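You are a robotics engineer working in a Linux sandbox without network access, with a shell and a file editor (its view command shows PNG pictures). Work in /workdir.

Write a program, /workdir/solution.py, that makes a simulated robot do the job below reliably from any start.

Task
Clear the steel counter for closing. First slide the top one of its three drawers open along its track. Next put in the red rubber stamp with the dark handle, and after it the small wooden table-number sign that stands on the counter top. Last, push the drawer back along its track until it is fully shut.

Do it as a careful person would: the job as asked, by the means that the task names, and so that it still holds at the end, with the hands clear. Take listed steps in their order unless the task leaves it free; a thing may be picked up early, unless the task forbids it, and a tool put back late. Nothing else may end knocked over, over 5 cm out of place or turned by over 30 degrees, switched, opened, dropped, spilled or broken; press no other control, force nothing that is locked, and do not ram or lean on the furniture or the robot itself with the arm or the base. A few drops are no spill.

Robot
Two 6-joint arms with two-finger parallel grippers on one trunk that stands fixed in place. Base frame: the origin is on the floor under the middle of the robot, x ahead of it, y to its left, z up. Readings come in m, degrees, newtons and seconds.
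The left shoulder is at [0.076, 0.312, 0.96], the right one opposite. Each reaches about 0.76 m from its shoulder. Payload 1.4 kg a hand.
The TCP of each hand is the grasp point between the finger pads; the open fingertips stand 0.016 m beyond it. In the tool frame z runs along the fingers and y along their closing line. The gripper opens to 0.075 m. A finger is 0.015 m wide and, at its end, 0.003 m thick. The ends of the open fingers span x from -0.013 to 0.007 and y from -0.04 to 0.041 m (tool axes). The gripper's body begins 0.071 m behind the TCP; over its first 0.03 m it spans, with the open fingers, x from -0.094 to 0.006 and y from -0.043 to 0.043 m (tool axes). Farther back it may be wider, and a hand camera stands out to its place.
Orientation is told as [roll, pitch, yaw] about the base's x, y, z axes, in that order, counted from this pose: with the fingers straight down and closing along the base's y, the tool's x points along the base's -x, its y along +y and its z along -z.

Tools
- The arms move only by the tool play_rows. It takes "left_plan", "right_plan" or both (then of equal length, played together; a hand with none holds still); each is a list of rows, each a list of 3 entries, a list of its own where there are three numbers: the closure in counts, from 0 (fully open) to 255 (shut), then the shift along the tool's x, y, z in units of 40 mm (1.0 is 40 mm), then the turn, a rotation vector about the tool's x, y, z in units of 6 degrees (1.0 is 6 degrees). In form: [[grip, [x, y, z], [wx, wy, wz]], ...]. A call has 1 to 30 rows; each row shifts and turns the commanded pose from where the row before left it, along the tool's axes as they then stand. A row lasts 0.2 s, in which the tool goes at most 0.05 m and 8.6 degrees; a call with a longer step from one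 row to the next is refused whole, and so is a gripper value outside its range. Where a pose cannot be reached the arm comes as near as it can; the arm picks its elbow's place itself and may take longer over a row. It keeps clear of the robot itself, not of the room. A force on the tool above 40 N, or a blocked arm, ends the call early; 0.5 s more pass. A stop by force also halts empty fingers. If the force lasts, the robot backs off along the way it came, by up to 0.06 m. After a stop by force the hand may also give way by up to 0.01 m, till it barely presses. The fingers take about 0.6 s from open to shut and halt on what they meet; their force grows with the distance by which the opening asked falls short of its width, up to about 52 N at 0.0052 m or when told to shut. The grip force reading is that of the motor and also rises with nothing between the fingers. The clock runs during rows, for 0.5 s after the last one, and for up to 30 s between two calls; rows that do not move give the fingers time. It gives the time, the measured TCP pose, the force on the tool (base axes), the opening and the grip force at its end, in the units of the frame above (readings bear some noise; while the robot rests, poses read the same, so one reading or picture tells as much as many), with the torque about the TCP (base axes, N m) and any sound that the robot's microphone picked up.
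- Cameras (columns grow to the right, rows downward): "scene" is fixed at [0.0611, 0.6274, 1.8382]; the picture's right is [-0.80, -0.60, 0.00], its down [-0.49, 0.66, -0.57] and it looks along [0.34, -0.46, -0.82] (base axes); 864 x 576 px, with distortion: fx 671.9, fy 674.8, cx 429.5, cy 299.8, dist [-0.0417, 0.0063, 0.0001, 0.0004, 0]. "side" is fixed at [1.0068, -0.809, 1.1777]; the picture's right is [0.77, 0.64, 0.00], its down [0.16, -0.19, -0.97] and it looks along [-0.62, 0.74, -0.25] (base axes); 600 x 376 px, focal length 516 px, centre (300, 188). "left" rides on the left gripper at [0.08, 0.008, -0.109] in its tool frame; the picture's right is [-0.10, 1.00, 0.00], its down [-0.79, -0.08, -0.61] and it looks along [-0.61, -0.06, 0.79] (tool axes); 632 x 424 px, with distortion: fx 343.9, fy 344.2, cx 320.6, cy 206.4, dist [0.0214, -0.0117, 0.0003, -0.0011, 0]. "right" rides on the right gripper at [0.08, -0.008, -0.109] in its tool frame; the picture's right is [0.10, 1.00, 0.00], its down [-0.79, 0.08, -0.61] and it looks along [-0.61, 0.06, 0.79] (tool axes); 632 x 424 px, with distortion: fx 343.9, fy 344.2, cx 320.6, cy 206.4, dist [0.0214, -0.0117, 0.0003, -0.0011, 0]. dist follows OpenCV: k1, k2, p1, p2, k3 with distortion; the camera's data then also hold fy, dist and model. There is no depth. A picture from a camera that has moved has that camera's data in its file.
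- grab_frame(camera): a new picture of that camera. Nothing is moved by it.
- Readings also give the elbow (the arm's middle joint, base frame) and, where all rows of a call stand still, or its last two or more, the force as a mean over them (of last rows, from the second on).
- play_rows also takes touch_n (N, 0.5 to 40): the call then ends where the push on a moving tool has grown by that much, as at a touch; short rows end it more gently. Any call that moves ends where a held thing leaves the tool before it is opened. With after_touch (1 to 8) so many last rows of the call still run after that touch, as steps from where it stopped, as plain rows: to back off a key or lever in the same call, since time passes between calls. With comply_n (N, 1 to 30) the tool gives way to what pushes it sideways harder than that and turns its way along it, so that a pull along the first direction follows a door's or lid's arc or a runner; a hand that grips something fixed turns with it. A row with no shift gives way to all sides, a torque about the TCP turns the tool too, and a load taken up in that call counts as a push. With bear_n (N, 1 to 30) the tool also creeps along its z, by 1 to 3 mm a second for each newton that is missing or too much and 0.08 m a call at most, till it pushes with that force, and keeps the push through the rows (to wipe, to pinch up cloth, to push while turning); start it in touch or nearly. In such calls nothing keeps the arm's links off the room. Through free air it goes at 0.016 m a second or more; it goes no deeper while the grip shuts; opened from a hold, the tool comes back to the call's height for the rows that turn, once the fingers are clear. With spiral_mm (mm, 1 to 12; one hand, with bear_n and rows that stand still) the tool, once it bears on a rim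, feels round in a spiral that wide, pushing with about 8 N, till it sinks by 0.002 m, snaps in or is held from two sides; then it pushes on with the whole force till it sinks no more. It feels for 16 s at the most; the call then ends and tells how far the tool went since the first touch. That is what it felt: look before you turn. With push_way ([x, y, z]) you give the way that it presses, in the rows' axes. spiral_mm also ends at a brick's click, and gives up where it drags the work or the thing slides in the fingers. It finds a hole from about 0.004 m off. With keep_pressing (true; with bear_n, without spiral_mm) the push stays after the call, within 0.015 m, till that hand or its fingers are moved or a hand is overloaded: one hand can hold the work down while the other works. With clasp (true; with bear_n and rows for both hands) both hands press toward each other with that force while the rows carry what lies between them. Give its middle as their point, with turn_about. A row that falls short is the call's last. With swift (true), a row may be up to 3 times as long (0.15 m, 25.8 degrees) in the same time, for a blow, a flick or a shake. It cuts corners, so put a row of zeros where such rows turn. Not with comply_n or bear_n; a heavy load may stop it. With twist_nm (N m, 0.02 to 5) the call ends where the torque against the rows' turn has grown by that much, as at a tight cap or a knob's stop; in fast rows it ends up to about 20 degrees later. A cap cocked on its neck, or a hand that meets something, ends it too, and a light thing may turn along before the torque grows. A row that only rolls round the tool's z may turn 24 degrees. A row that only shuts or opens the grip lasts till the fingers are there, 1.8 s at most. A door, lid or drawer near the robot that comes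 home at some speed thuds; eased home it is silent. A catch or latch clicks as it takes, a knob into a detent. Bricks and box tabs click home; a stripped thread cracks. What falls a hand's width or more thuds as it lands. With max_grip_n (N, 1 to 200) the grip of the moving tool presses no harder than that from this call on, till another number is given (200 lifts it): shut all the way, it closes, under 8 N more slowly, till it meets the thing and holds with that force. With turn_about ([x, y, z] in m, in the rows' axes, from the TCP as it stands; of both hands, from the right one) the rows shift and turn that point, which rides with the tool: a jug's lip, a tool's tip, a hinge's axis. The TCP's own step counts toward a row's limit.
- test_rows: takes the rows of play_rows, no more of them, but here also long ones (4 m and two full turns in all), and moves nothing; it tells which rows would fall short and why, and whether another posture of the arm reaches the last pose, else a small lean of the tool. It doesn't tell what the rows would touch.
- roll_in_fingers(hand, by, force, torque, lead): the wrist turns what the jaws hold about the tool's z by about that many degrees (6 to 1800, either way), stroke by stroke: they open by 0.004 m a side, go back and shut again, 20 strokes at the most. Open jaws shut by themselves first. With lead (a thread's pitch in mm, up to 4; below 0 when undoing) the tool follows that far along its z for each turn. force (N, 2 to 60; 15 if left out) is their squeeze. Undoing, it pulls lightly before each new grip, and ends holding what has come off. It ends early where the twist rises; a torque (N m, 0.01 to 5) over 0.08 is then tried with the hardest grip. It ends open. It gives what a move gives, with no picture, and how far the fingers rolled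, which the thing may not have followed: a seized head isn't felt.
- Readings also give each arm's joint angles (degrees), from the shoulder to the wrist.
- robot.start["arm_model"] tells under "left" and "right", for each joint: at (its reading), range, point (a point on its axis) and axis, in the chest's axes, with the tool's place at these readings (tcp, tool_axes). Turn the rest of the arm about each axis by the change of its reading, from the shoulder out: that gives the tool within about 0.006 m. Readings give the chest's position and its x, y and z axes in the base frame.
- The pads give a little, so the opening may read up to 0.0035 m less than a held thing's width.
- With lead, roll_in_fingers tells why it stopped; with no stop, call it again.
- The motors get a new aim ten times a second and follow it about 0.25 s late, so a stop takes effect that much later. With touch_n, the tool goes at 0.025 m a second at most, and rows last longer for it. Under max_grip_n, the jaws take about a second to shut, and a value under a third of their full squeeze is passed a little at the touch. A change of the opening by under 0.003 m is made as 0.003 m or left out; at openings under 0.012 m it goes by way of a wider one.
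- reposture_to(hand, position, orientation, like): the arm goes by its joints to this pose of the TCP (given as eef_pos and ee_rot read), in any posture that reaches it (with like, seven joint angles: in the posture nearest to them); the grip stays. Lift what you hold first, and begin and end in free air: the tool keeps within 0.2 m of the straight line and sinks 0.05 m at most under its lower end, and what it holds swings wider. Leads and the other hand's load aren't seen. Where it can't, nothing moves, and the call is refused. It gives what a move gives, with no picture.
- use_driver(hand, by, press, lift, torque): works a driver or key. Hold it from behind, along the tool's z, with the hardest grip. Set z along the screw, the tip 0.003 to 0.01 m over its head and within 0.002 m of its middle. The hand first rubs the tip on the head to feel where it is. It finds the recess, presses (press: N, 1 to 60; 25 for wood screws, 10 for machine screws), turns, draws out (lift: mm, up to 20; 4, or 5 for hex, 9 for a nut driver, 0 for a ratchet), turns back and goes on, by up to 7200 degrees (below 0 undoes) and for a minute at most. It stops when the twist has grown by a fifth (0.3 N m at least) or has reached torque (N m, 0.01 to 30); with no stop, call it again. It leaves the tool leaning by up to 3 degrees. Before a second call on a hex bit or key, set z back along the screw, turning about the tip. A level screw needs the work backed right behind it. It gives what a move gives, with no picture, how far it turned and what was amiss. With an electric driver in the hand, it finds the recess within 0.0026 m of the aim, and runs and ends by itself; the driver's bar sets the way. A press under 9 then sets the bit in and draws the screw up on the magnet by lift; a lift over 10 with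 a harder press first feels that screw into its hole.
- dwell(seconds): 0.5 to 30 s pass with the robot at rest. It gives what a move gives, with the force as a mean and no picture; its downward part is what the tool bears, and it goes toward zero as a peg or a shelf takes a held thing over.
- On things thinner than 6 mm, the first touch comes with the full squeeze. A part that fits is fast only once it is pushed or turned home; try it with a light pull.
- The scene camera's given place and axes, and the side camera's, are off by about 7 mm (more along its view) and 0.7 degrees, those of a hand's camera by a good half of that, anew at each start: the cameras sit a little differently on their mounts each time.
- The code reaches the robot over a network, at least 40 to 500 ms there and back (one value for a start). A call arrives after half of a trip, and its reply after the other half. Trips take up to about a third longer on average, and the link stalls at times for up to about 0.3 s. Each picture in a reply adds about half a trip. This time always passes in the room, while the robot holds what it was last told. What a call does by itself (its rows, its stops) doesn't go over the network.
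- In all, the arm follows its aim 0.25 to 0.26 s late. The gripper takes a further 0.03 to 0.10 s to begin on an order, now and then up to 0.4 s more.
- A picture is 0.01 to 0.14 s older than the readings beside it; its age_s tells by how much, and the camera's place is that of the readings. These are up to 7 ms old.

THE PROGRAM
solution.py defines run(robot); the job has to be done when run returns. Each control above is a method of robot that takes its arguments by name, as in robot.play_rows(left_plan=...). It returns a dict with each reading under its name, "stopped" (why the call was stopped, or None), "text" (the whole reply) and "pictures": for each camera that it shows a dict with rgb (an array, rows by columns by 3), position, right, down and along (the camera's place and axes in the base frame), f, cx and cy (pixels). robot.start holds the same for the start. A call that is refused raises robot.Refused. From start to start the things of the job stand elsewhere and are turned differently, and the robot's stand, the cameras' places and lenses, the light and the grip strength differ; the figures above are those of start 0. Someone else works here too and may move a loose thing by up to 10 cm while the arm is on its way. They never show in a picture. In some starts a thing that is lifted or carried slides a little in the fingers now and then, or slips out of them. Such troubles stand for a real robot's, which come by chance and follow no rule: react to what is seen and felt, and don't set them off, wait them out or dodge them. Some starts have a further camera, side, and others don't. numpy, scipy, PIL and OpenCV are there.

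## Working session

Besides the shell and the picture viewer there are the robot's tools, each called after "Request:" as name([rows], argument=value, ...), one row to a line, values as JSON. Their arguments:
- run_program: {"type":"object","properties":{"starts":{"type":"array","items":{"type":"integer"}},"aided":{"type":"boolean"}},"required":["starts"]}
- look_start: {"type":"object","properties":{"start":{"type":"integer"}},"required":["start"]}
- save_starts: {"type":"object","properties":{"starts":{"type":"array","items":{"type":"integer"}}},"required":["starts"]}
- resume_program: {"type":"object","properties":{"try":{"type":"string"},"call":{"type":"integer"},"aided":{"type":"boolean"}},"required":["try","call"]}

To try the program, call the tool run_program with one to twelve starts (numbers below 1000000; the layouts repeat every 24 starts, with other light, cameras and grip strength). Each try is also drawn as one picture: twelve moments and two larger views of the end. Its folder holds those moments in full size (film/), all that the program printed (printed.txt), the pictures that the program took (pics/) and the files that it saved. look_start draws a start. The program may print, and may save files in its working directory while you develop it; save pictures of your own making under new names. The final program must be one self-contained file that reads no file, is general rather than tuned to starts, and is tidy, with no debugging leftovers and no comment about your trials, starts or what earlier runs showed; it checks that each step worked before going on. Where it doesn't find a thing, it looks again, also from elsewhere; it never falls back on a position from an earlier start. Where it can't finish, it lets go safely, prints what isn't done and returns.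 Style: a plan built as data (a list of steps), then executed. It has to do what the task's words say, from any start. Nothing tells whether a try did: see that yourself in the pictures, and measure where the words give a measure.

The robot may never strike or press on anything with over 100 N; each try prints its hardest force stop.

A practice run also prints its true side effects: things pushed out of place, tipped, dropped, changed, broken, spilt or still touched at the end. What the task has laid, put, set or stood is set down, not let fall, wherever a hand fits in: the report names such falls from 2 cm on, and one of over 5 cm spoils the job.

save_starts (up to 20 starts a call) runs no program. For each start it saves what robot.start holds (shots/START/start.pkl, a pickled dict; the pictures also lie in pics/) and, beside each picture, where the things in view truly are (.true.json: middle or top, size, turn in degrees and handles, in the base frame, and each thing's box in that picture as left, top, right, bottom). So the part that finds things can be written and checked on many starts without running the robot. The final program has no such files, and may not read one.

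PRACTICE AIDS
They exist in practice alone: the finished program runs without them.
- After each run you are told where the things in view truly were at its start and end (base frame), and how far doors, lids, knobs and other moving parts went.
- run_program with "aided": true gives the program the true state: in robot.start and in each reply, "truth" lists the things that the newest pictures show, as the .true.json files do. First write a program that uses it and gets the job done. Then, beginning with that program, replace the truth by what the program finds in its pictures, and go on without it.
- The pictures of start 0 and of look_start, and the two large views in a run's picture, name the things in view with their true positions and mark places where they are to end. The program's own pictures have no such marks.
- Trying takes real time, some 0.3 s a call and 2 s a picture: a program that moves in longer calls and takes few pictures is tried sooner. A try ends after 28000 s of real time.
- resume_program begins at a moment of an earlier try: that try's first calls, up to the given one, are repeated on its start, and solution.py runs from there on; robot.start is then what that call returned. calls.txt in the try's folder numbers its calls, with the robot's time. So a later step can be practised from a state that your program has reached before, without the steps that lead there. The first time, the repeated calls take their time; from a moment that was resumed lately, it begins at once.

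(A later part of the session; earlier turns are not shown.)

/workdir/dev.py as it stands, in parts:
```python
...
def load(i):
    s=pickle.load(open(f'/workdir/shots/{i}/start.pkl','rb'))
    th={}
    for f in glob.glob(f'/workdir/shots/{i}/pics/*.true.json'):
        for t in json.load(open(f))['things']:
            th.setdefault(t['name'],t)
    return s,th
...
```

View /workdir/runs/006_start0/film.png

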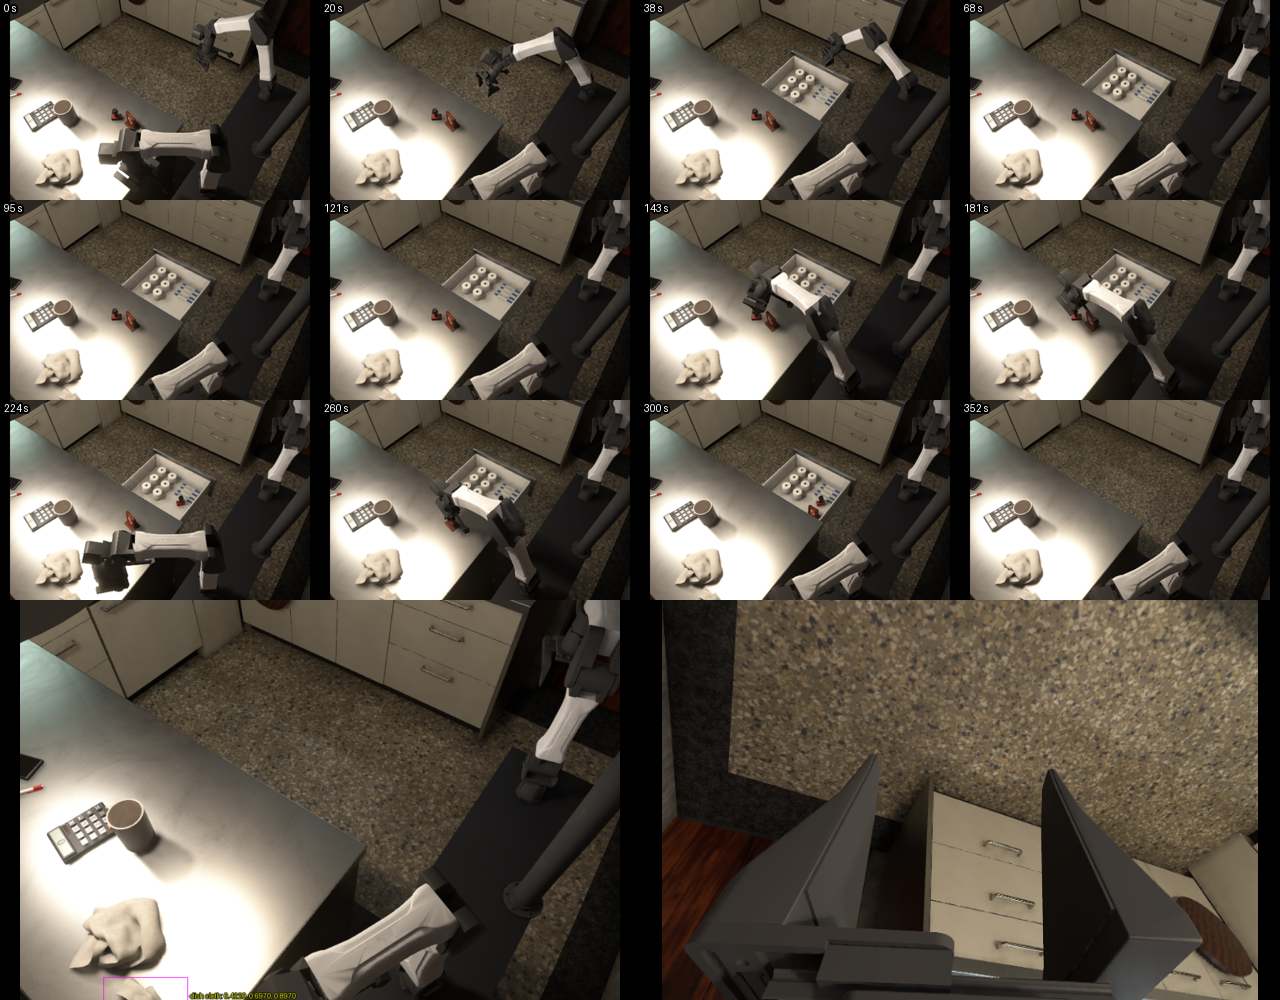

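```bash
cd /workdir && cut -c1-190 runs/006_start0/printed.txt; ls runs/006_start0; python -c "
import pickle
L=pickle.load(open('runs/006_start0/log.pkl','rb')); print(L[137][2]['text'][-400:]); print(L[137][2].keys())"
```

```text
[3 0s] look scene q 0.23 slid 0.0000 bar err [-1.8  3.8  0. ] slid err 0.0
[4 0s] look side q 0.37 slid 0.0000 bar err [3.4 5.2 0. ] slid err 0.0
[5 0s] look left q 0.38 slid 0.0000 bar err [4.1 5.4 0. ] slid err 0.0
[6 0s] look right q 0.32 slid 0.0000 bar err [3.8 4.3 0. ] slid err 0.0
[8 12s] look right q 0.34 slid 0.0000 bar err [2.8 4.5 0. ] slid err 0.0
[10 15s] look right q 0.33 slid -0.0000 bar err [1.8 3.8 0. ] slid err -0.0
[10 15s] bar grip left -1.05
[10 15s] bar grip right 1.00
[13 25s] grip right 0.042 -> 0.0421
[14 25s] look right q 0.27 slid -0.0000 bar err [2.1 3.8 0. ] slid err -0.0
[17 31s] reach miss [-0.7  0.1  0.5]
[18 32s] grip right 0 -> 0.0109
[19 38s] slide to 0.3900: slid 0.3761 lag [  0.9 -15.6  -3.1] force [-6.1  7.7  1.9] 0.3688
[20 40s] slide to 0.4000: slid 0.3983 lag [  1.3 -17.3  -3.1] force [-6.7  7.6  2. ] 0.3908
[22 42s] grip right 0.0421 -> 0.0417
[24 44s] look right q 0.19 slid 0.3945 bar err [4.3 0.5 0. ] slid err 3.7
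[26 55s] grip right 0.075 -> 0.0749
[27 55s] look right q 0.40 slid 0.3947 bar err [4.6 0.5 0. ] slid err 3.9
[29 58s] look right q 0.38 slid 0.3944 bar err [4.5 0.2 0. ] slid err 3.6
[29 58s]    sees stamp m 0.41 [0.5894 0.2798 0.9155] upright err [ 2.  7. -1.] yaw 8 tilt 0
[32 68s] look scene q 0.33 slid 0.3925 bar err [4.7 1.6 0. ] slid err 1.7
[32 68s]    sees sign m 0.65 [0.5082 0.2549 0.9207] upright err [ 5. -1. -0.] yaw -0 tilt 0
[32 68s]    sees stamp m 0.60 [0.5908 0.2731 0.9161] upright err [4. 0. 0.] yaw 2 tilt 0
[32 68s] plan sign left level 0.713 h0 g 1.00 tilt -24 spot (-119,300) tuck  0
[32 68s] plan stamp left level 0.713 h0 g 0.50 tilt -44 spot (  35,341) tuck  0
[34 80s] look left q 0.00 slid 0.3925 bar err [4.7 1.6 0. ] slid err 1.7
[34 80s]    sees sign m 0.50 [0.5095 0.2548 0.9206] upright err [ 6. -1. -0.] yaw 0 tilt 0
[34 80s]    sees stamp m 0.48 [0.597  0.2729 0.9156] upright err [10. -0. -0.] yaw 2 tilt 0
[34 80s] adjust stamp left level 0.713 h0 g 0.49 tilt -44 spot (  36,341) tuck  0
[36 87s] grip left 0.066 -> 0.0659
[37 87s] look left q 0.33 slid 0.3927 bar err [4.5 0.7 0. ] slid err 1.9
put the stamp into the drawer: the stamp isn't where it was
[39 96s] grip left 0.075 -> 0.0749
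[40 96s] look scene q 0.33 slid 0.3927 bar err [4.6 0.6 0. ] slid err 1.9
[40 96s]    sees sign m 0.65 [0.5078 0.2544 0.9207] upright err [ 5. -2. -0.] yaw -0 tilt 0
[40 96s]    sees stamp m 0.60 [0.5909 0.2722 0.9151] upright err [ 4. -1. -1.] yaw 2 tilt 0
[40 96s] plan sign left level 0.713 h0 g 1.00 tilt -22 spot (-122,309) tuck  0
[40 96s] plan stamp left level 0.713 h0 g 0.64 tilt -44 spot ( -35,219) tuck  0
[42 107s] look left q 0.00 slid 0.3927 bar err [4.6 0.6 0. ] slid err 1.9
[42 107s]    sees sign m 0.55 [0.5078 0.2561 0.9209] upright err [ 5.  0. -0.] yaw 0 tilt 0
[42 107s]    sees stamp m 0.51 [0.5937 0.2745 0.9158] upright err [ 7.  2. -0.] yaw -0 tilt 0
[42 107s] adjust stamp left level 0.713 h0 g 0.66 tilt -43 spot ( -37,219) tuck  0
[44 113s] grip left 0.066 -> 0.0659
[45 113s] look left q 0.28 slid 0.3927 bar err [4.6 0.5 0. ] slid err 1.9
put the stamp into the drawer: the stamp isn't where it was
[47 122s] grip left 0.075 -> 0.0749
[48 122s] look scene q 0.33 slid 0.3928 bar err [4.7 0.4 0. ] slid err 2.0
[48 122s]    sees sign m 0.65 [0.5076 0.2546 0.9213] upright err [ 5. -1.  0.] yaw -0 tilt 0
[48 122s]    sees stamp m 0.61 [0.59   0.2727 0.9165] upright err [ 3. -0.  1.] yaw 2 tilt 0
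[48 122s] plan sign left level 0.713 h0 g 1.00 tilt -21 spot (-123,325) tuck  0
[48 122s] plan stamp left level 0.713 h0 g 0.67 tilt -33 spot (-109,231) tuck  0
[50 133s] look left q 0.00 slid 0.3928 bar err [4.7 0.4 0. ] slid err 2.0
[50 133s]    sees sign m 0.53 [0.507  0.2555 0.9221] upright err [ 4. -0.  1.] yaw 0 tilt 0
[50 133s]    sees stamp m 0.50 [0.5939 0.2736 0.9139] upright err [ 7.  1. -2.] yaw 1 tilt 0
[50 133s] adjust stamp left level 0.713 h0 g 0.64 tilt -33 spot (-110,229) tuck  0
[52 139s] grip left 0.066 -> 0.0659
[53 139s] look left q 0.36 slid 0.3928 bar err [4.6 0.4 0. ] slid err 2.0
[53 139s]    sees stamp m 0.40 [0.5907 0.2734 0.9154] upright err [ 4.  0. -1.] yaw 2 tilt 0
[53 139s] adjust stamp left level 0.713 h0 g 0.66 tilt -33 spot (-109,228) tuck  0
[57 147s] reach miss [ 0.6 -0.   2.4]
[58 147s] look left q 0.32 slid 0.3928 bar err [4.7 0.4 0. ] slid err 2.0
put the stamp into the drawer: the stamp isn't where it was
[59 149s] grip left 0.0659 -> 0.0659
[62 157s] grip left 0.075 -> 0.0749
[63 157s] look scene q 0.33 slid 0.3929 bar err [4.7 0.2 0. ] slid err 2.1
[63 157s]    sees sign m 0.65 [0.5077 0.2545 0.9211] upright err [ 5. -1.  0.] yaw -0 tilt 0
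[63 157s]    sees stamp m 0.60 [0.591  0.2723 0.9151] upright err [ 4. -1. -1.] yaw 2 tilt 0
[63 157s] plan sign left level 0.713 h0 g 1.00 tilt -22 spot (-121,320) tuck  0
[63 157s] plan stamp left level 0.713 h0 g 0.60 tilt -30 spot (-111,233) tuck  0
[65 170s] look left q 0.33 slid 0.3929 bar err [4.8 0.1 0. ] slid err 2.1
[65 170s]    sees sign m 0.52 [0.505  0.2555 0.9191] upright err [ 2. -0. -2.] yaw 1 tilt 0
[65 170s]    sees stamp m 0.49 [0.5903 0.2731 0.9129] upright err [ 3.  0. -3.] yaw -0 tilt 0
[65 170s] adjust stamp left level 0.713 h0 g 0.57 tilt -30 spot (-111,233) tuck  0
[67 177s] grip left 0.066 -> 0.0659
[68 177s] look left q 0.36 slid 0.3930 bar err [4.9 0.2 0. ] slid err 2.2
[68 177s]    sees stamp m 0.49 [0.5926 0.2728 0.913 ] upright err [ 6. -0. -3.] yaw -0 tilt 0
[68 177s] adjust stamp left level 0.713 h0 g 0.58 tilt -30 spot (-111,232) tuck  0
[70 182s] reach miss [-0.8 -0.1  1.7]
[71 182s] look left q 0.37 slid 0.3931 bar err [4.8 0.2 0. ] slid err 2.3
[71 182s]    sees stamp m 0.46 [0.5905 0.2743 0.9155] upright err [ 3.  1. -0.] yaw -0 tilt 0
[71 182s] adjust stamp left level 0.713 h0 g 0.62 tilt -31 spot (-110,230) tuck  0
[73 187s] reach miss [-0.5  0.1  0.3]
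[74 190s] grip left 0 -> 0.0281
[74 190s]    held stamp open 0.0281 point [-5.4  0.  -3.5] lean 0.0 err [ 3.  1. -1.] yaw -1 tilt 2
[76 192s] look left q 0.36 slid 0.3931 bar err [4.7 0.2 0. ] slid err 2.3
[76 192s]    held stamp open 0.0281 point [-7.1 -0.3 -3.9] lean 1.7 err [ 4.  2. -1.] yaw -1 tilt 2
[76 192s] adjust stamp left level 0.713 h0 g 0.57 tilt -32 spot (-112,224) tuck  0
[78 198s] look left q 0.30 slid 0.3940 bar err [ 4.5 -0.7  0. ] slid err 3.2
[78 198s]    held stamp open 0.0281 point [-9.3  0.1 -2.9] lean 1.8 err [10. -0.  1.] yaw -1 tilt 2
[78 198s] adjust stamp left level 0.713 h0 g 0.52 tilt -31 spot (-112,224) tuck  0
[81 204s] look left q 0.00 slid 0.3940 bar err [ 4.5 -0.7  0. ] slid err 3.2
[81 204s] adjust stamp left level 0.713 h0 g 0.53 tilt -31 spot (-112,224) tuck  0
[86 212s] let go: lowest 0.7192 lag [ 0.3  1.6 -7.6] force [0.2, -0.4, 0.9] err [10. -2. -1.] yaw -1 tilt 4
[87 213s] grip left 0.05 -> 0.0499
[89 215s] look left q 0.24 slid 0.3938 bar err [ 4.2 -0.2  0. ] slid err 3.0
[92 228s] grip left 0.075 -> 0.0749
[93 228s] look scene q 0.33 slid 0.3938 bar err [ 4.2 -0.3  0. ] slid err 3.0
[93 228s]    sees sign m 0.65 [0.5055 0.255  0.9213] upright err [ 3. -1.  0.] yaw 0 tilt 0
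[93 228s]    sees stamp m 0.66 [ 0.448  -0.0899  0.7489] upright err [ 6. -5. -0.] yaw 0 tilt 0
[94 228s] look scene q 0.33 slid 0.3939 bar err [ 4.2 -0.4  0. ] slid err 3.1
[94 228s]    sees sign m 0.65 [0.5061 0.2551 0.9208] upright err [ 3. -1. -0.] yaw 0 tilt 0
[94 228s]    sees stamp m 0.66 [ 0.448  -0.0905  0.7488] upright err [ 6. -5. -0.] yaw 3 tilt 0
[94 228s] plan sign left level 0.713 h0 g 1.00 tilt -23 spot (-120,322) tuck  0
[96 240s] look left q 0.34 slid 0.3940 bar err [ 4.3 -0.3  0. ] slid err 3.2
[96 240s]    sees sign m 0.53 [0.5058 0.2531 0.9197] upright err [ 3. -3. -1.] yaw -0 tilt 0
[96 240s] adjust sign left level 0.713 h0 g 1.00 tilt -23 spot (-120,322) tuck  0
[98 247s] grip left 0.0485 -> 0.0484
[99 247s] look left q 0.38 slid 0.3939 bar err [ 4.3 -0.3  0. ] slid err 3.1
[99 247s]    sees sign m 0.49 [0.5063 0.2548 0.9195] upright err [ 3. -1. -2.] yaw 1 tilt 0
[99 247s] adjust sign left level 0.713 h0 g 1.00 tilt -23 spot (-120,322) tuck  0
[101 254s] reach miss [ 0.4  0.  -0.2]
[102 254s] look left q 0.37 slid 0.3938 bar err [ 4.3 -0.3  0. ] slid err 3.0
[102 254s]    sees sign m 0.54 [0.5061 0.255  0.9198] upright err [ 3. -1. -1.] yaw 1 tilt 0
[102 254s] adjust sign left level 0.713 h0 g 1.00 tilt -23 spot (-120,322) tuck  0
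[103 257s] reach miss [-0.4  0.5 -0.7]
[104 260s] grip left 0 -> 0.0133
[104 260s]    held sign open 0.0133 point [-3.7  0.  -2.9] lean 0.0 err [ 3.  0. -2.] yaw 1 tilt 0
[106 261s] look left q 0.37 slid 0.3937 bar err [ 4.3 -0.2  0. ] slid err 2.9
[106 261s]    held sign open 0.0133 point [-4.8 -0.6 -3.3] lean 1.5 err [ 3. -1. -1.] yaw 1 tilt 0
[106 261s] adjust sign left level 0.713 h0 g 0.96 tilt -24 spot (-119,322) tuck  1
[108 266s] look left q 0.30 slid 0.3938 bar err [ 4.3 -0.4  0. ] slid err 3.0
[108 266s]    held sign open 0.0133 point [-3.9 -0.4 -1.4] lean 2.0 err [ 8. -1. -3.] yaw 1 tilt 1
[108 266s] adjust sign left level 0.713 h0 g 1.00 tilt -23 spot (-121,322) tuck  0
[110 271s] look left q 0.18 slid 0.3938 bar err [ 4.3 -0.4  0. ] slid err 3.0
[110 271s] adjust sign left level 0.713 h0 g 1.00 tilt -23 spot (-121,322) tuck  0
[116 279s] let go: lowest 0.7158 lag [ 1.3  1.8 -5. ] force [-0.4, 0.4, 1.6] err [ 8. -1. -4.] yaw 1 tilt 1
[117 280s] grip left 0.0325 -> 0.0324
[119 282s] look left q 0.31 slid 0.3940 bar err [ 4.7 -0.9  0. ] slid err 3.2
[119 282s]    sees stamp m 0.40 [ 0.4516 -0.091   0.749 ] upright err [10. -6.  0.] yaw -4 tilt 0
[122 300s] grip left 0.075 -> 0.0745
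[123 300s] look scene q 0.32 slid 0.3941 bar err [ 4.7 -1.   0. ] slid err 3.3
[123 300s]    sees sign m 0.46 [0.4366 0.005  0.7543] upright err [ 5. -4.  0.] yaw -1 tilt 0
[123 300s]    sees stamp m 0.66 [ 0.4481 -0.0905  0.7491] upright err [ 6. -6.  0.] yaw 1 tilt 0
[123 300s] bar grip left -1.07
[123 300s] bar grip right 1.00
[125 310s] grip right 0.042 -> 0.0417
[126 310s] look right q 0.25 slid 0.3933 bar err [4.3 0.1 0. ] slid err 2.5
[133 320s] reach miss [ 0.5 -0.4 -2.1]
[134 321s] grip right 0 -> 0.0109
[136 328s] slide to 0.0300: slid 0.0348 lag [-3.1  7.3 -7.1] force [-7.5 -6.4  4.2] 0.0357
[137 331s]   !! None | time: 331.1 left_eef_pos: [0.1361, 0.5154, 1.0415] left_ee_rot: [0.2, -2.2, 69.9] left_ft_force: [0.8, 1.5, 0.4] left_wrist_torque: [0.03, 0.03, 0.01] left_opening: 0.
[137 331s] slide to 0.0000: slid 0.0000 lag [-3.2  5.9 -8. ] force [-10.2  -6.5   4.9] -0.0
[138 332s] slide to -0.0040: slid 0.0000 lag [-3.4  9.7 -8. ] force [-11.8 -10.5   6.2] -0.0
[139 334s] slide to -0.0040: slid 0.0000 lag [-3.4 13.5 -8. ] force [-12.3 -12.2   6.2] -0.0
[140 335s] slide to -0.0040: slid 0.0000 lag [-3.5 17.3 -8. ] force [-14.6 -14.2   7.5] -0.0
[142 338s] grip right 0.0417 -> 0.0417
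[144 340s] look right q 0.28 slid -0.0011 bar err [1.4 3.7 0. ] slid err -1.2
[146 344s] grip right 0.075 -> 0.0749
[147 344s] look right q 0.31 slid -0.0007 bar err [1.4 3.4 0. ] slid err -0.8
The stamp and the sign are in the top drawer, and it is shut.
[148 352s] cpu 99
calls.txt
film
film.png
log.pkl
pics
printed.txt
solution.py
views.pkl
-10.1, -6.6, 4.9]
right_wrist_torque: [0.0, -0.25, -0.29]
right_opening: 0.0109
right_grasp_force: 51.4
right_joint angles: [26.2, 72.8, 0.0, 70.9, -30.8, 53.8, 71.1]
right_elbow: [0.304, -0.1802, 1.0379]
right joints allow a turn about the tool's z of: [40.0, -190.0]
chest position: [-0.0002, -0.0001, 0.96]
chest axes: [[1.0, 0.0, 0.0001], [0.0, 1.0, 0.0001], [-0.0001, -0.0001, 1.0]]
heard: click
dict_keys(['stopped', 'text', 'time', 'left_eef_pos', 'left_ee_rot', 'left_ft_force', 'left_wrist_torque', 'left_opening', 'left_grasp_force', 'left_joint angles', 'left_elbow', 'right_eef_pos', 'right_ee_rot', 'right_ft_force', 'right_wrist_torque', 'right_opening', 'right_grasp_force', 'right_joint angles', 'right_elbow', "right joints allow a turn about the tool's z of", 'chest position', 'chest axes', 'heard', 'truth', 'pictures'])
```

```bash
cd /workdir && ls && cat build.sh && wc -l src/* dbg.py && cat src/head.py src/a_geom.py src/b_view.py
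```

```text
ba.pkl
ba.py
build.sh
ca.pkl
ca.txt
cb.pkl
cb.txt
dbg.py
dev.py
ex1.py
ex2.py
ex3.py
f1.py
f2.py
f3.py
geo1.py
geo2.py
j1.py
j2.py
j3.py
j4.py
k1.py
kin.py
lib.py
m2.py
mont.py
old
pics
rec.py
runs
shots
solution.py
src
start0
summ.py
t1.py
t10.py
t11.py
t12.py
t13.py
t14.py
t15.py
t2.py
t3.py
t4.py
t5.py
t6.py
t7.py
t8.py
t9.py
v1.py
v2.py
v3.py
v4.py
v5.py
v6.py
v7.py
v8.py
v9.py
va.pkl
vb.pkl
view
#!/bin/bash
cd /workdir; cat src/head.py src/?_*.py $1 > solution.py && python -c "import solution" && python -m pyflakes solution.py 2>/dev/null; wc -l solution.py
  159 src/a_geom.py
  151 src/b_view.py
  170 src/c_arm.py
   82 src/d_counter.py
  170 src/e_lines.py
  163 src/f_things.py
   74 src/g_contents.py
  122 src/h_hand.py
   10 src/head.py
  213 src/i_plan.py
  124 src/j_room.py
  285 src/k_job.py
   66 dbg.py
 1789 total
from dataclasses import dataclass
from itertools import islice

import cv2
import numpy as np
from scipy.sparse.csgraph import dijkstra
from scipy.spatial import ConvexHull
from scipy.spatial.transform import Rotation


# ---------------------------------------------------------------- geometry

UP = np.array([0.0, 0.0, 1.0])
RNG = np.random.default_rng(0)


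def norm(v):
    return np.linalg.norm(v, axis=-1)


def dot(a, b):
    return (a * b).sum(-1)


def unit(v):
    v = np.asarray(v, float)
    return v / np.maximum(norm(v), 1e-12)[..., None]


def rotm(rotvec):
    return Rotation.from_rotvec(np.array(rotvec, float)).as_matrix()


def rotv(matrix):
    return Rotation.from_matrix(matrix).as_rotvec()


def rot(axis, angle):
    """Rotations about the x (0), y (1) or z (2) axis."""
    R = np.zeros(np.shape(angle) + (3, 3))
    i, j = (axis + 1) % 3, (axis + 2) % 3
    R[..., axis, axis] = 1
    R[..., i, i] = R[..., j, j] = np.cos(angle)
    R[..., j, i] = np.sin(angle)
    R[..., i, j] = -R[..., j, i]
    return R


def pose(R=np.eye(3), p=np.zeros(3)):
    """4x4 transforms from rotations and positions; either may be a stack."""
    R, p = np.asarray(R, float), np.asarray(p, float)
    T = np.zeros(np.broadcast_shapes(R.shape[:-2], p.shape[:-1]) + (4, 4))
    T[..., :3, :3], T[..., :3, 3], T[..., 3, 3] = R, p, 1.0
    return T


def level_pose(x, z=0.0):
    """Level poses at a height from rows of [x, y, yaw]."""
    return pose(rot(2, x[..., 2]), x[..., :3] * [1, 1, 0] + np.multiply.outer(z, UP))


def inverse(T):
    Rt = np.swapaxes(T[..., :3, :3], -1, -2)
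    return pose(Rt, -(Rt @ T[..., :3, 3:])[..., 0])


def turned(T, directions):
    return np.asarray(directions) @ np.swapaxes(T[..., :3, :3], -1, -2)


def apply(T, points):
    """Points (n, 3) under a transform or under a stack of transforms."""
    return turned(T, points) + T[..., None, :3, 3]


def place_of(T, point):
    return T[..., :3, :3] @ np.asarray(point, float) + T[..., :3, 3]


def shifted(T, shift):
    return pose(T[..., :3, :3], T[..., :3, 3] + shift)


def backed(T, distance):
    return T @ pose(p=[0, 0, -distance])


def nudge(delta, pivot=np.zeros(3)):
    """The rigid motion [shift, rotation vector] about a pivot."""
    R = rotm(delta[..., 3:6])
    return pose(R, pivot - R @ pivot + delta[..., :3])


def tool_axes(along, closing):
    """Tool axes with the fingers along one direction, closing along another."""
    z = unit(along)
    x = unit(np.cross(closing, z))
    return np.stack([x, np.cross(z, x), np.broadcast_to(z, x.shape)], -1)


def grid(*axes):
    return np.stack(np.meshgrid(*axes, indexing="ij"), -1).reshape(-1, len(axes))


def line_points(a, b, spacing):
    a, b = np.asarray(a, float), np.asarray(b, float)
    n = max(1, round(norm(b - a) / spacing))
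    return a + (b - a) * ((np.arange(n) + 0.5) / n)[:, None]


class Box:
    """A solid between two corners in some frame."""

    def __init__(self, low, high, frame=np.eye(4)):
        low, high = np.array(low, float), np.array(high, float)
        self.into, self.half = inverse(frame @ pose(p=(low + high) / 2)), (high - low) / 2
        self.top = apply(frame, grid(*zip(low, high)))[:, 2].max()

    def distance(self, points):
        x, y, z = np.moveaxis(np.abs(apply(self.into, points)) - self.half, -1, 0)
        outside = np.sqrt(np.maximum(x, 0) ** 2 + np.maximum(y, 0) ** 2 + np.maximum(z, 0) ** 2)
        return outside + np.minimum(np.maximum(np.maximum(x, y), z), 0)

    def entry(self, eyes, points, shrink=0.0):
        """Where rays from eyes (0) through points (1) enter it; infinity where they miss it."""
        start = apply(self.into, np.atleast_2d(eyes))
        ray = apply(self.into, points) - start + 1e-9
        a, b = (shrink - self.half - start) / ray, (self.half - shrink - start) / ray
        enter, leave = np.minimum(a, b).max(-1), np.maximum(a, b).min(-1)
        return np.where((enter < leave) & (enter > 0), enter, np.inf)


def gap_to(solids, centres, radii=0.0):
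    """The least distance of a set of spheres from some solids."""
    return np.min([(solid.distance(centres) - radii).min(-1) for solid in solids], 0)


def bearing_of(direction):
    return np.arctan2(direction[..., 1], direction[..., 0])


def in_parts(function, rows):
    return np.concatenate([function(rows[k:k + 1500]) for k in range(0, len(rows), 1500)])


def climb(score, seeds, step, rounds=10, keep=16, brood=12, shrink=0.85):
    """Maximises a score by mutating and crossing the best candidates."""
    pool = np.atleast_2d(seeds)
    value = in_parts(score, pool)
    for k in range(rounds + 1):
        order = np.argsort(-value)[:keep]
        pool, value = pool[order], value[order]
        if k == rounds:
            return pool, value
        a, b, c = pool[RNG.integers(len(pool), size=(3, keep * brood))]
        noise = RNG.normal(size=a.shape) * RNG.random((len(a), 1))
        young = a + (b - c) * RNG.random((len(a), 1)) + noise * step * shrink ** k
        pool, value = np.vstack([pool, young]), np.r_[value, score(young)]


def distinct(rows, values, apart, count):
    """The best rows that differ from each other by a given amount in some column."""
    rows, chosen = rows[np.argsort(-values)], []
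    while len(rows) and len(chosen) < count:
        chosen.append(rows[0])
        rows = rows[(np.abs(rows - rows[0]) > apart).any(1)]
    return chosen


# ---------------------------------------------------------------- pictures

def widened(mask, pixels):
    return cv2.dilate(mask.astype(np.uint8), np.ones((2 * pixels + 1, 2 * pixels + 1), np.uint8)) > 0


def slopes(image, blur):
    smooth = cv2.GaussianBlur(image, (0, 0), blur)
    return np.stack([cv2.Sobel(smooth, -1, *order, scale=1 / 8) for order in ((1, 0), (0, 1))], -1)


class View:
    """A picture with its camera, and the evidence of lines and outlines in it."""

    BINS = 16
    UNSEEN = 0.08  # the line evidence that a hidden point counts for

    def __init__(self, picture):
        rgb = np.asarray(picture["rgb"], np.float32)
        self.height, self.width = rgb.shape[:2]
        self.light = np.log(rgb.mean(2) + 12)
        self.red = np.log((rgb[..., 0] + 12) / (rgb[..., 1] + 12))
        self.blue = np.log((rgb[..., 2] + 12) / (rgb[..., 0] + 12))
        axes = np.stack([picture["right"], picture["down"], picture["along"]], 1)
        self.pose = pose(rotm(rotv(axes)), picture["position"])
        self.focal = np.array([picture["f"], picture.get("fy", picture["f"])], float)
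        self.centre = np.array([picture["cx"], picture["cy"]], float) - 0.5
        self.dist = np.asarray(picture.get("dist", np.zeros(5)), float)
        self.hidden = np.zeros((self.height, self.width), bool)
        steep = norm(slopes(self.light, 0.8))
        self.grain = cv2.GaussianBlur(np.clip(steep / 0.012 - 1, -0.5, 0.5), (0, 0), 4)
        self.line_maps, self.slope_maps = {}, {}
        self.quality, self.things = 0.0, []  # how well the counter matches it, and the things that it shows

    @property
    def eye(self):
        return self.pose[:3, 3]

    def project(self, points):
        """Pixels and depths of points in the base frame."""
        c = (points - self.eye) @ self.pose[:3, :3]
        depth = c[..., 2]
        x, y = (np.clip(c[..., k] / np.maximum(depth, 1e-4), -1.6, 1.6) for k in (0, 1))
        k1, k2, p1, p2, k3 = self.dist
        r = x * x + y * y
        g = 1 + r * (k1 + r * (k2 + r * k3))
        bent = np.stack([x * g + 2 * p1 * x * y + p2 * (r + 2 * x * x),
                         y * g + p1 * (r + 2 * y * y) + 2 * p2 * x * y], -1)
        return bent * self.focal + self.centre, depth

    def rays(self, pixels):
        K = np.array([[self.focal[0], 0, self.centre[0]], [0, self.focal[1], self.centre[1]], [0, 0, 1]])
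        flat = cv2.undistortPoints(np.array(pixels, float).reshape(-1, 1, 2), K, self.dist)[:, 0]
        return turned(self.pose, unit(np.c_[flat, np.ones(len(flat))]))

    def on_level(self, pixels, z):
        rays = self.rays(pixels)
        return self.eye + rays * ((z - self.eye[2]) / np.minimum(rays[:, 2], -1e-6))[:, None]

    def cells(self, pixels):
        """Rows and columns of pixels, and whether they can be seen."""
        col, row = np.rint(pixels[..., 0]).astype(int), np.rint(pixels[..., 1]).astype(int)
        inside = (col >= 2) & (col < self.width - 2) & (row >= 2) & (row < self.height - 2)
        col, row = np.clip(col, 0, self.width - 1), np.clip(row, 0, self.height - 1)
        return row, col, inside & ~self.hidden[row, col]

    def shows(self, points):
        pixels, depth = self.project(points)
        return self.cells(pixels)[2] & (depth > 0.02)

    def hide_hull(self, points, margin):
        """Leaves out what lies behind the convex hull of some points."""
        mask = np.zeros((self.height, self.width), np.uint8)
        pixels, depth = self.project(points)
        if (depth > 0.01).sum() > 2:
            cv2.fillConvexPoly(mask, cv2.convexHull(np.rint(pixels[depth > 0.01]).astype(np.int32)), 1)
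        self.hidden |= widened(mask, margin)

    def hide_spheres(self, centres, radii):
        mask = np.zeros((self.height, self.width), np.uint8)
        for pixel, depth, radius in zip(*self.project(centres), radii):
            if depth > radius + 0.05:
                cv2.circle(mask, np.rint(pixel).astype(int).tolist(), int(radius * self.focal[0] / depth) + 4, 1, -1)
        self.hidden |= mask > 0

    def grain_at(self, points):
        """Below zero where the picture is smooth, above zero where it is speckled."""
        row, col, seen = self.cells(self.project(points)[0])
        return self.grain[row, col] * seen

    def find_lines(self):
        gx, gy = np.moveaxis(slopes(self.light, 0.8), -1, 0)
        busy = cv2.GaussianBlur(np.hypot(gx, gy), (0, 0), 5)
        rows, cols = np.mgrid[-12:13, -12:13]
        maps = []
        for angle in np.arange(self.BINS) * np.pi / self.BINS:
            c, s = float(np.cos(angle)), float(np.sin(angle))
            kernel = np.exp(-((cols * c + rows * s) / 5) ** 2 / 2 - ((rows * c - cols * s) / 0.7) ** 2 / 2)
            excess = np.abs(gy * c - gx * s) - np.abs(gx * c + gy * s)
            excess = np.maximum(cv2.filter2D(excess, -1, kernel / kernel.sum()), 0)
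            strength = excess / (excess + 1.5 * busy + 0.012)
            maps.append(np.maximum(strength - 0.7 * cv2.blur(strength, (25, 25)), 0))
        maps = np.stack(maps)
        maps[:, self.hidden] = self.UNSEEN / 2
        return maps

    def line_map(self, blur):
        """For each direction, how much each pixel looks like part of a line."""
        if blur not in self.line_maps:
            self.line_maps[blur] = self.find_lines() if blur == 0 else np.stack(
                [cv2.GaussianBlur(m, (0, 0), blur) for m in self.line_map(0)]) * (1 + blur * blur / 4) ** 0.5
        return self.line_maps[blur]

    def lines_at(self, points, directions, blur):
        """The evidence of a line at each point."""
        pixels, depth = self.project(points)
        run = self.project(points + 0.002 * directions)[0] - pixels
        bins = np.rint(np.arctan2(run[..., 1], run[..., 0]) * self.BINS / np.pi).astype(int) % self.BINS
        row, col, seen = self.cells(pixels)
        return np.where(seen & (depth > 0.02), self.line_map(blur)[bins, row, col], self.UNSEEN)

    def snap(self, points, directions, halves, reach):
        """The middles of the lines that pass near points: pixels, normals, and which were found."""
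        pixels = self.project(points)[0]
        along = unit(self.project(points + 0.002 * directions)[0] - pixels)
        across = along[:, ::-1] * [-1, 1]
        rim = points + halves[:, None] * unit(np.cross(points - self.eye, directions))
        widths = np.abs(dot(self.project(rim)[0] - pixels, across))
        steps, offsets = np.arange(-32, 32.1, 0.5), np.arange(-reach, reach + 0.1, 0.25)
        smooth = cv2.GaussianBlur(self.light, (0, 0), 0.5)
        line = pixels[:, None] + steps[:, None] * across[:, None]
        profile = np.mean([cv2.remap(smooth, np.float32(line + k * along[:, None]), None, cv2.INTER_LINEAR,
                                     borderMode=cv2.BORDER_REPLICATE) for k in range(-4, 5)], 0)
        slope = np.abs(np.gradient(profile, 0.5, axis=1))
        energy = slope / (slope + np.where(halves > 0.003, 0.02, 0.15)[:, None])
        beyond = np.abs(steps - offsets[:, None]) - widths[:, None, None]
        core, flanks = np.clip((1.2 - beyond) / 1.5, 0, 1), np.clip(1 - np.abs(beyond - 3.2) / 2, 0, 1)
        response = dot(core / core.sum(2, keepdims=True) - flanks / (flanks.sum(2, keepdims=True) + 1e-9),
                       energy[:, None])
        offset = offsets[response.argmax(1)]
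        return pixels + offset[:, None] * across, across, (np.abs(offset) < reach) & (response.max(1) > 0.04)

    def slope_map(self, blur):
        """Slopes of redness and of lightness, each squashed to a length below one."""
        blur = max(0.8, 2 ** (round(2 * np.log2(blur)) / 2))
        if blur not in self.slope_maps:
            steps = [slopes(image, blur) * 2.5 * np.hypot(blur, 1) for image in (self.red, self.light)]
            self.slope_maps[blur] = [s / (norm(s) + soft)[..., None] for s, soft in zip(steps, (0.15, 0.25))]
        return self.slope_maps[blur]
```

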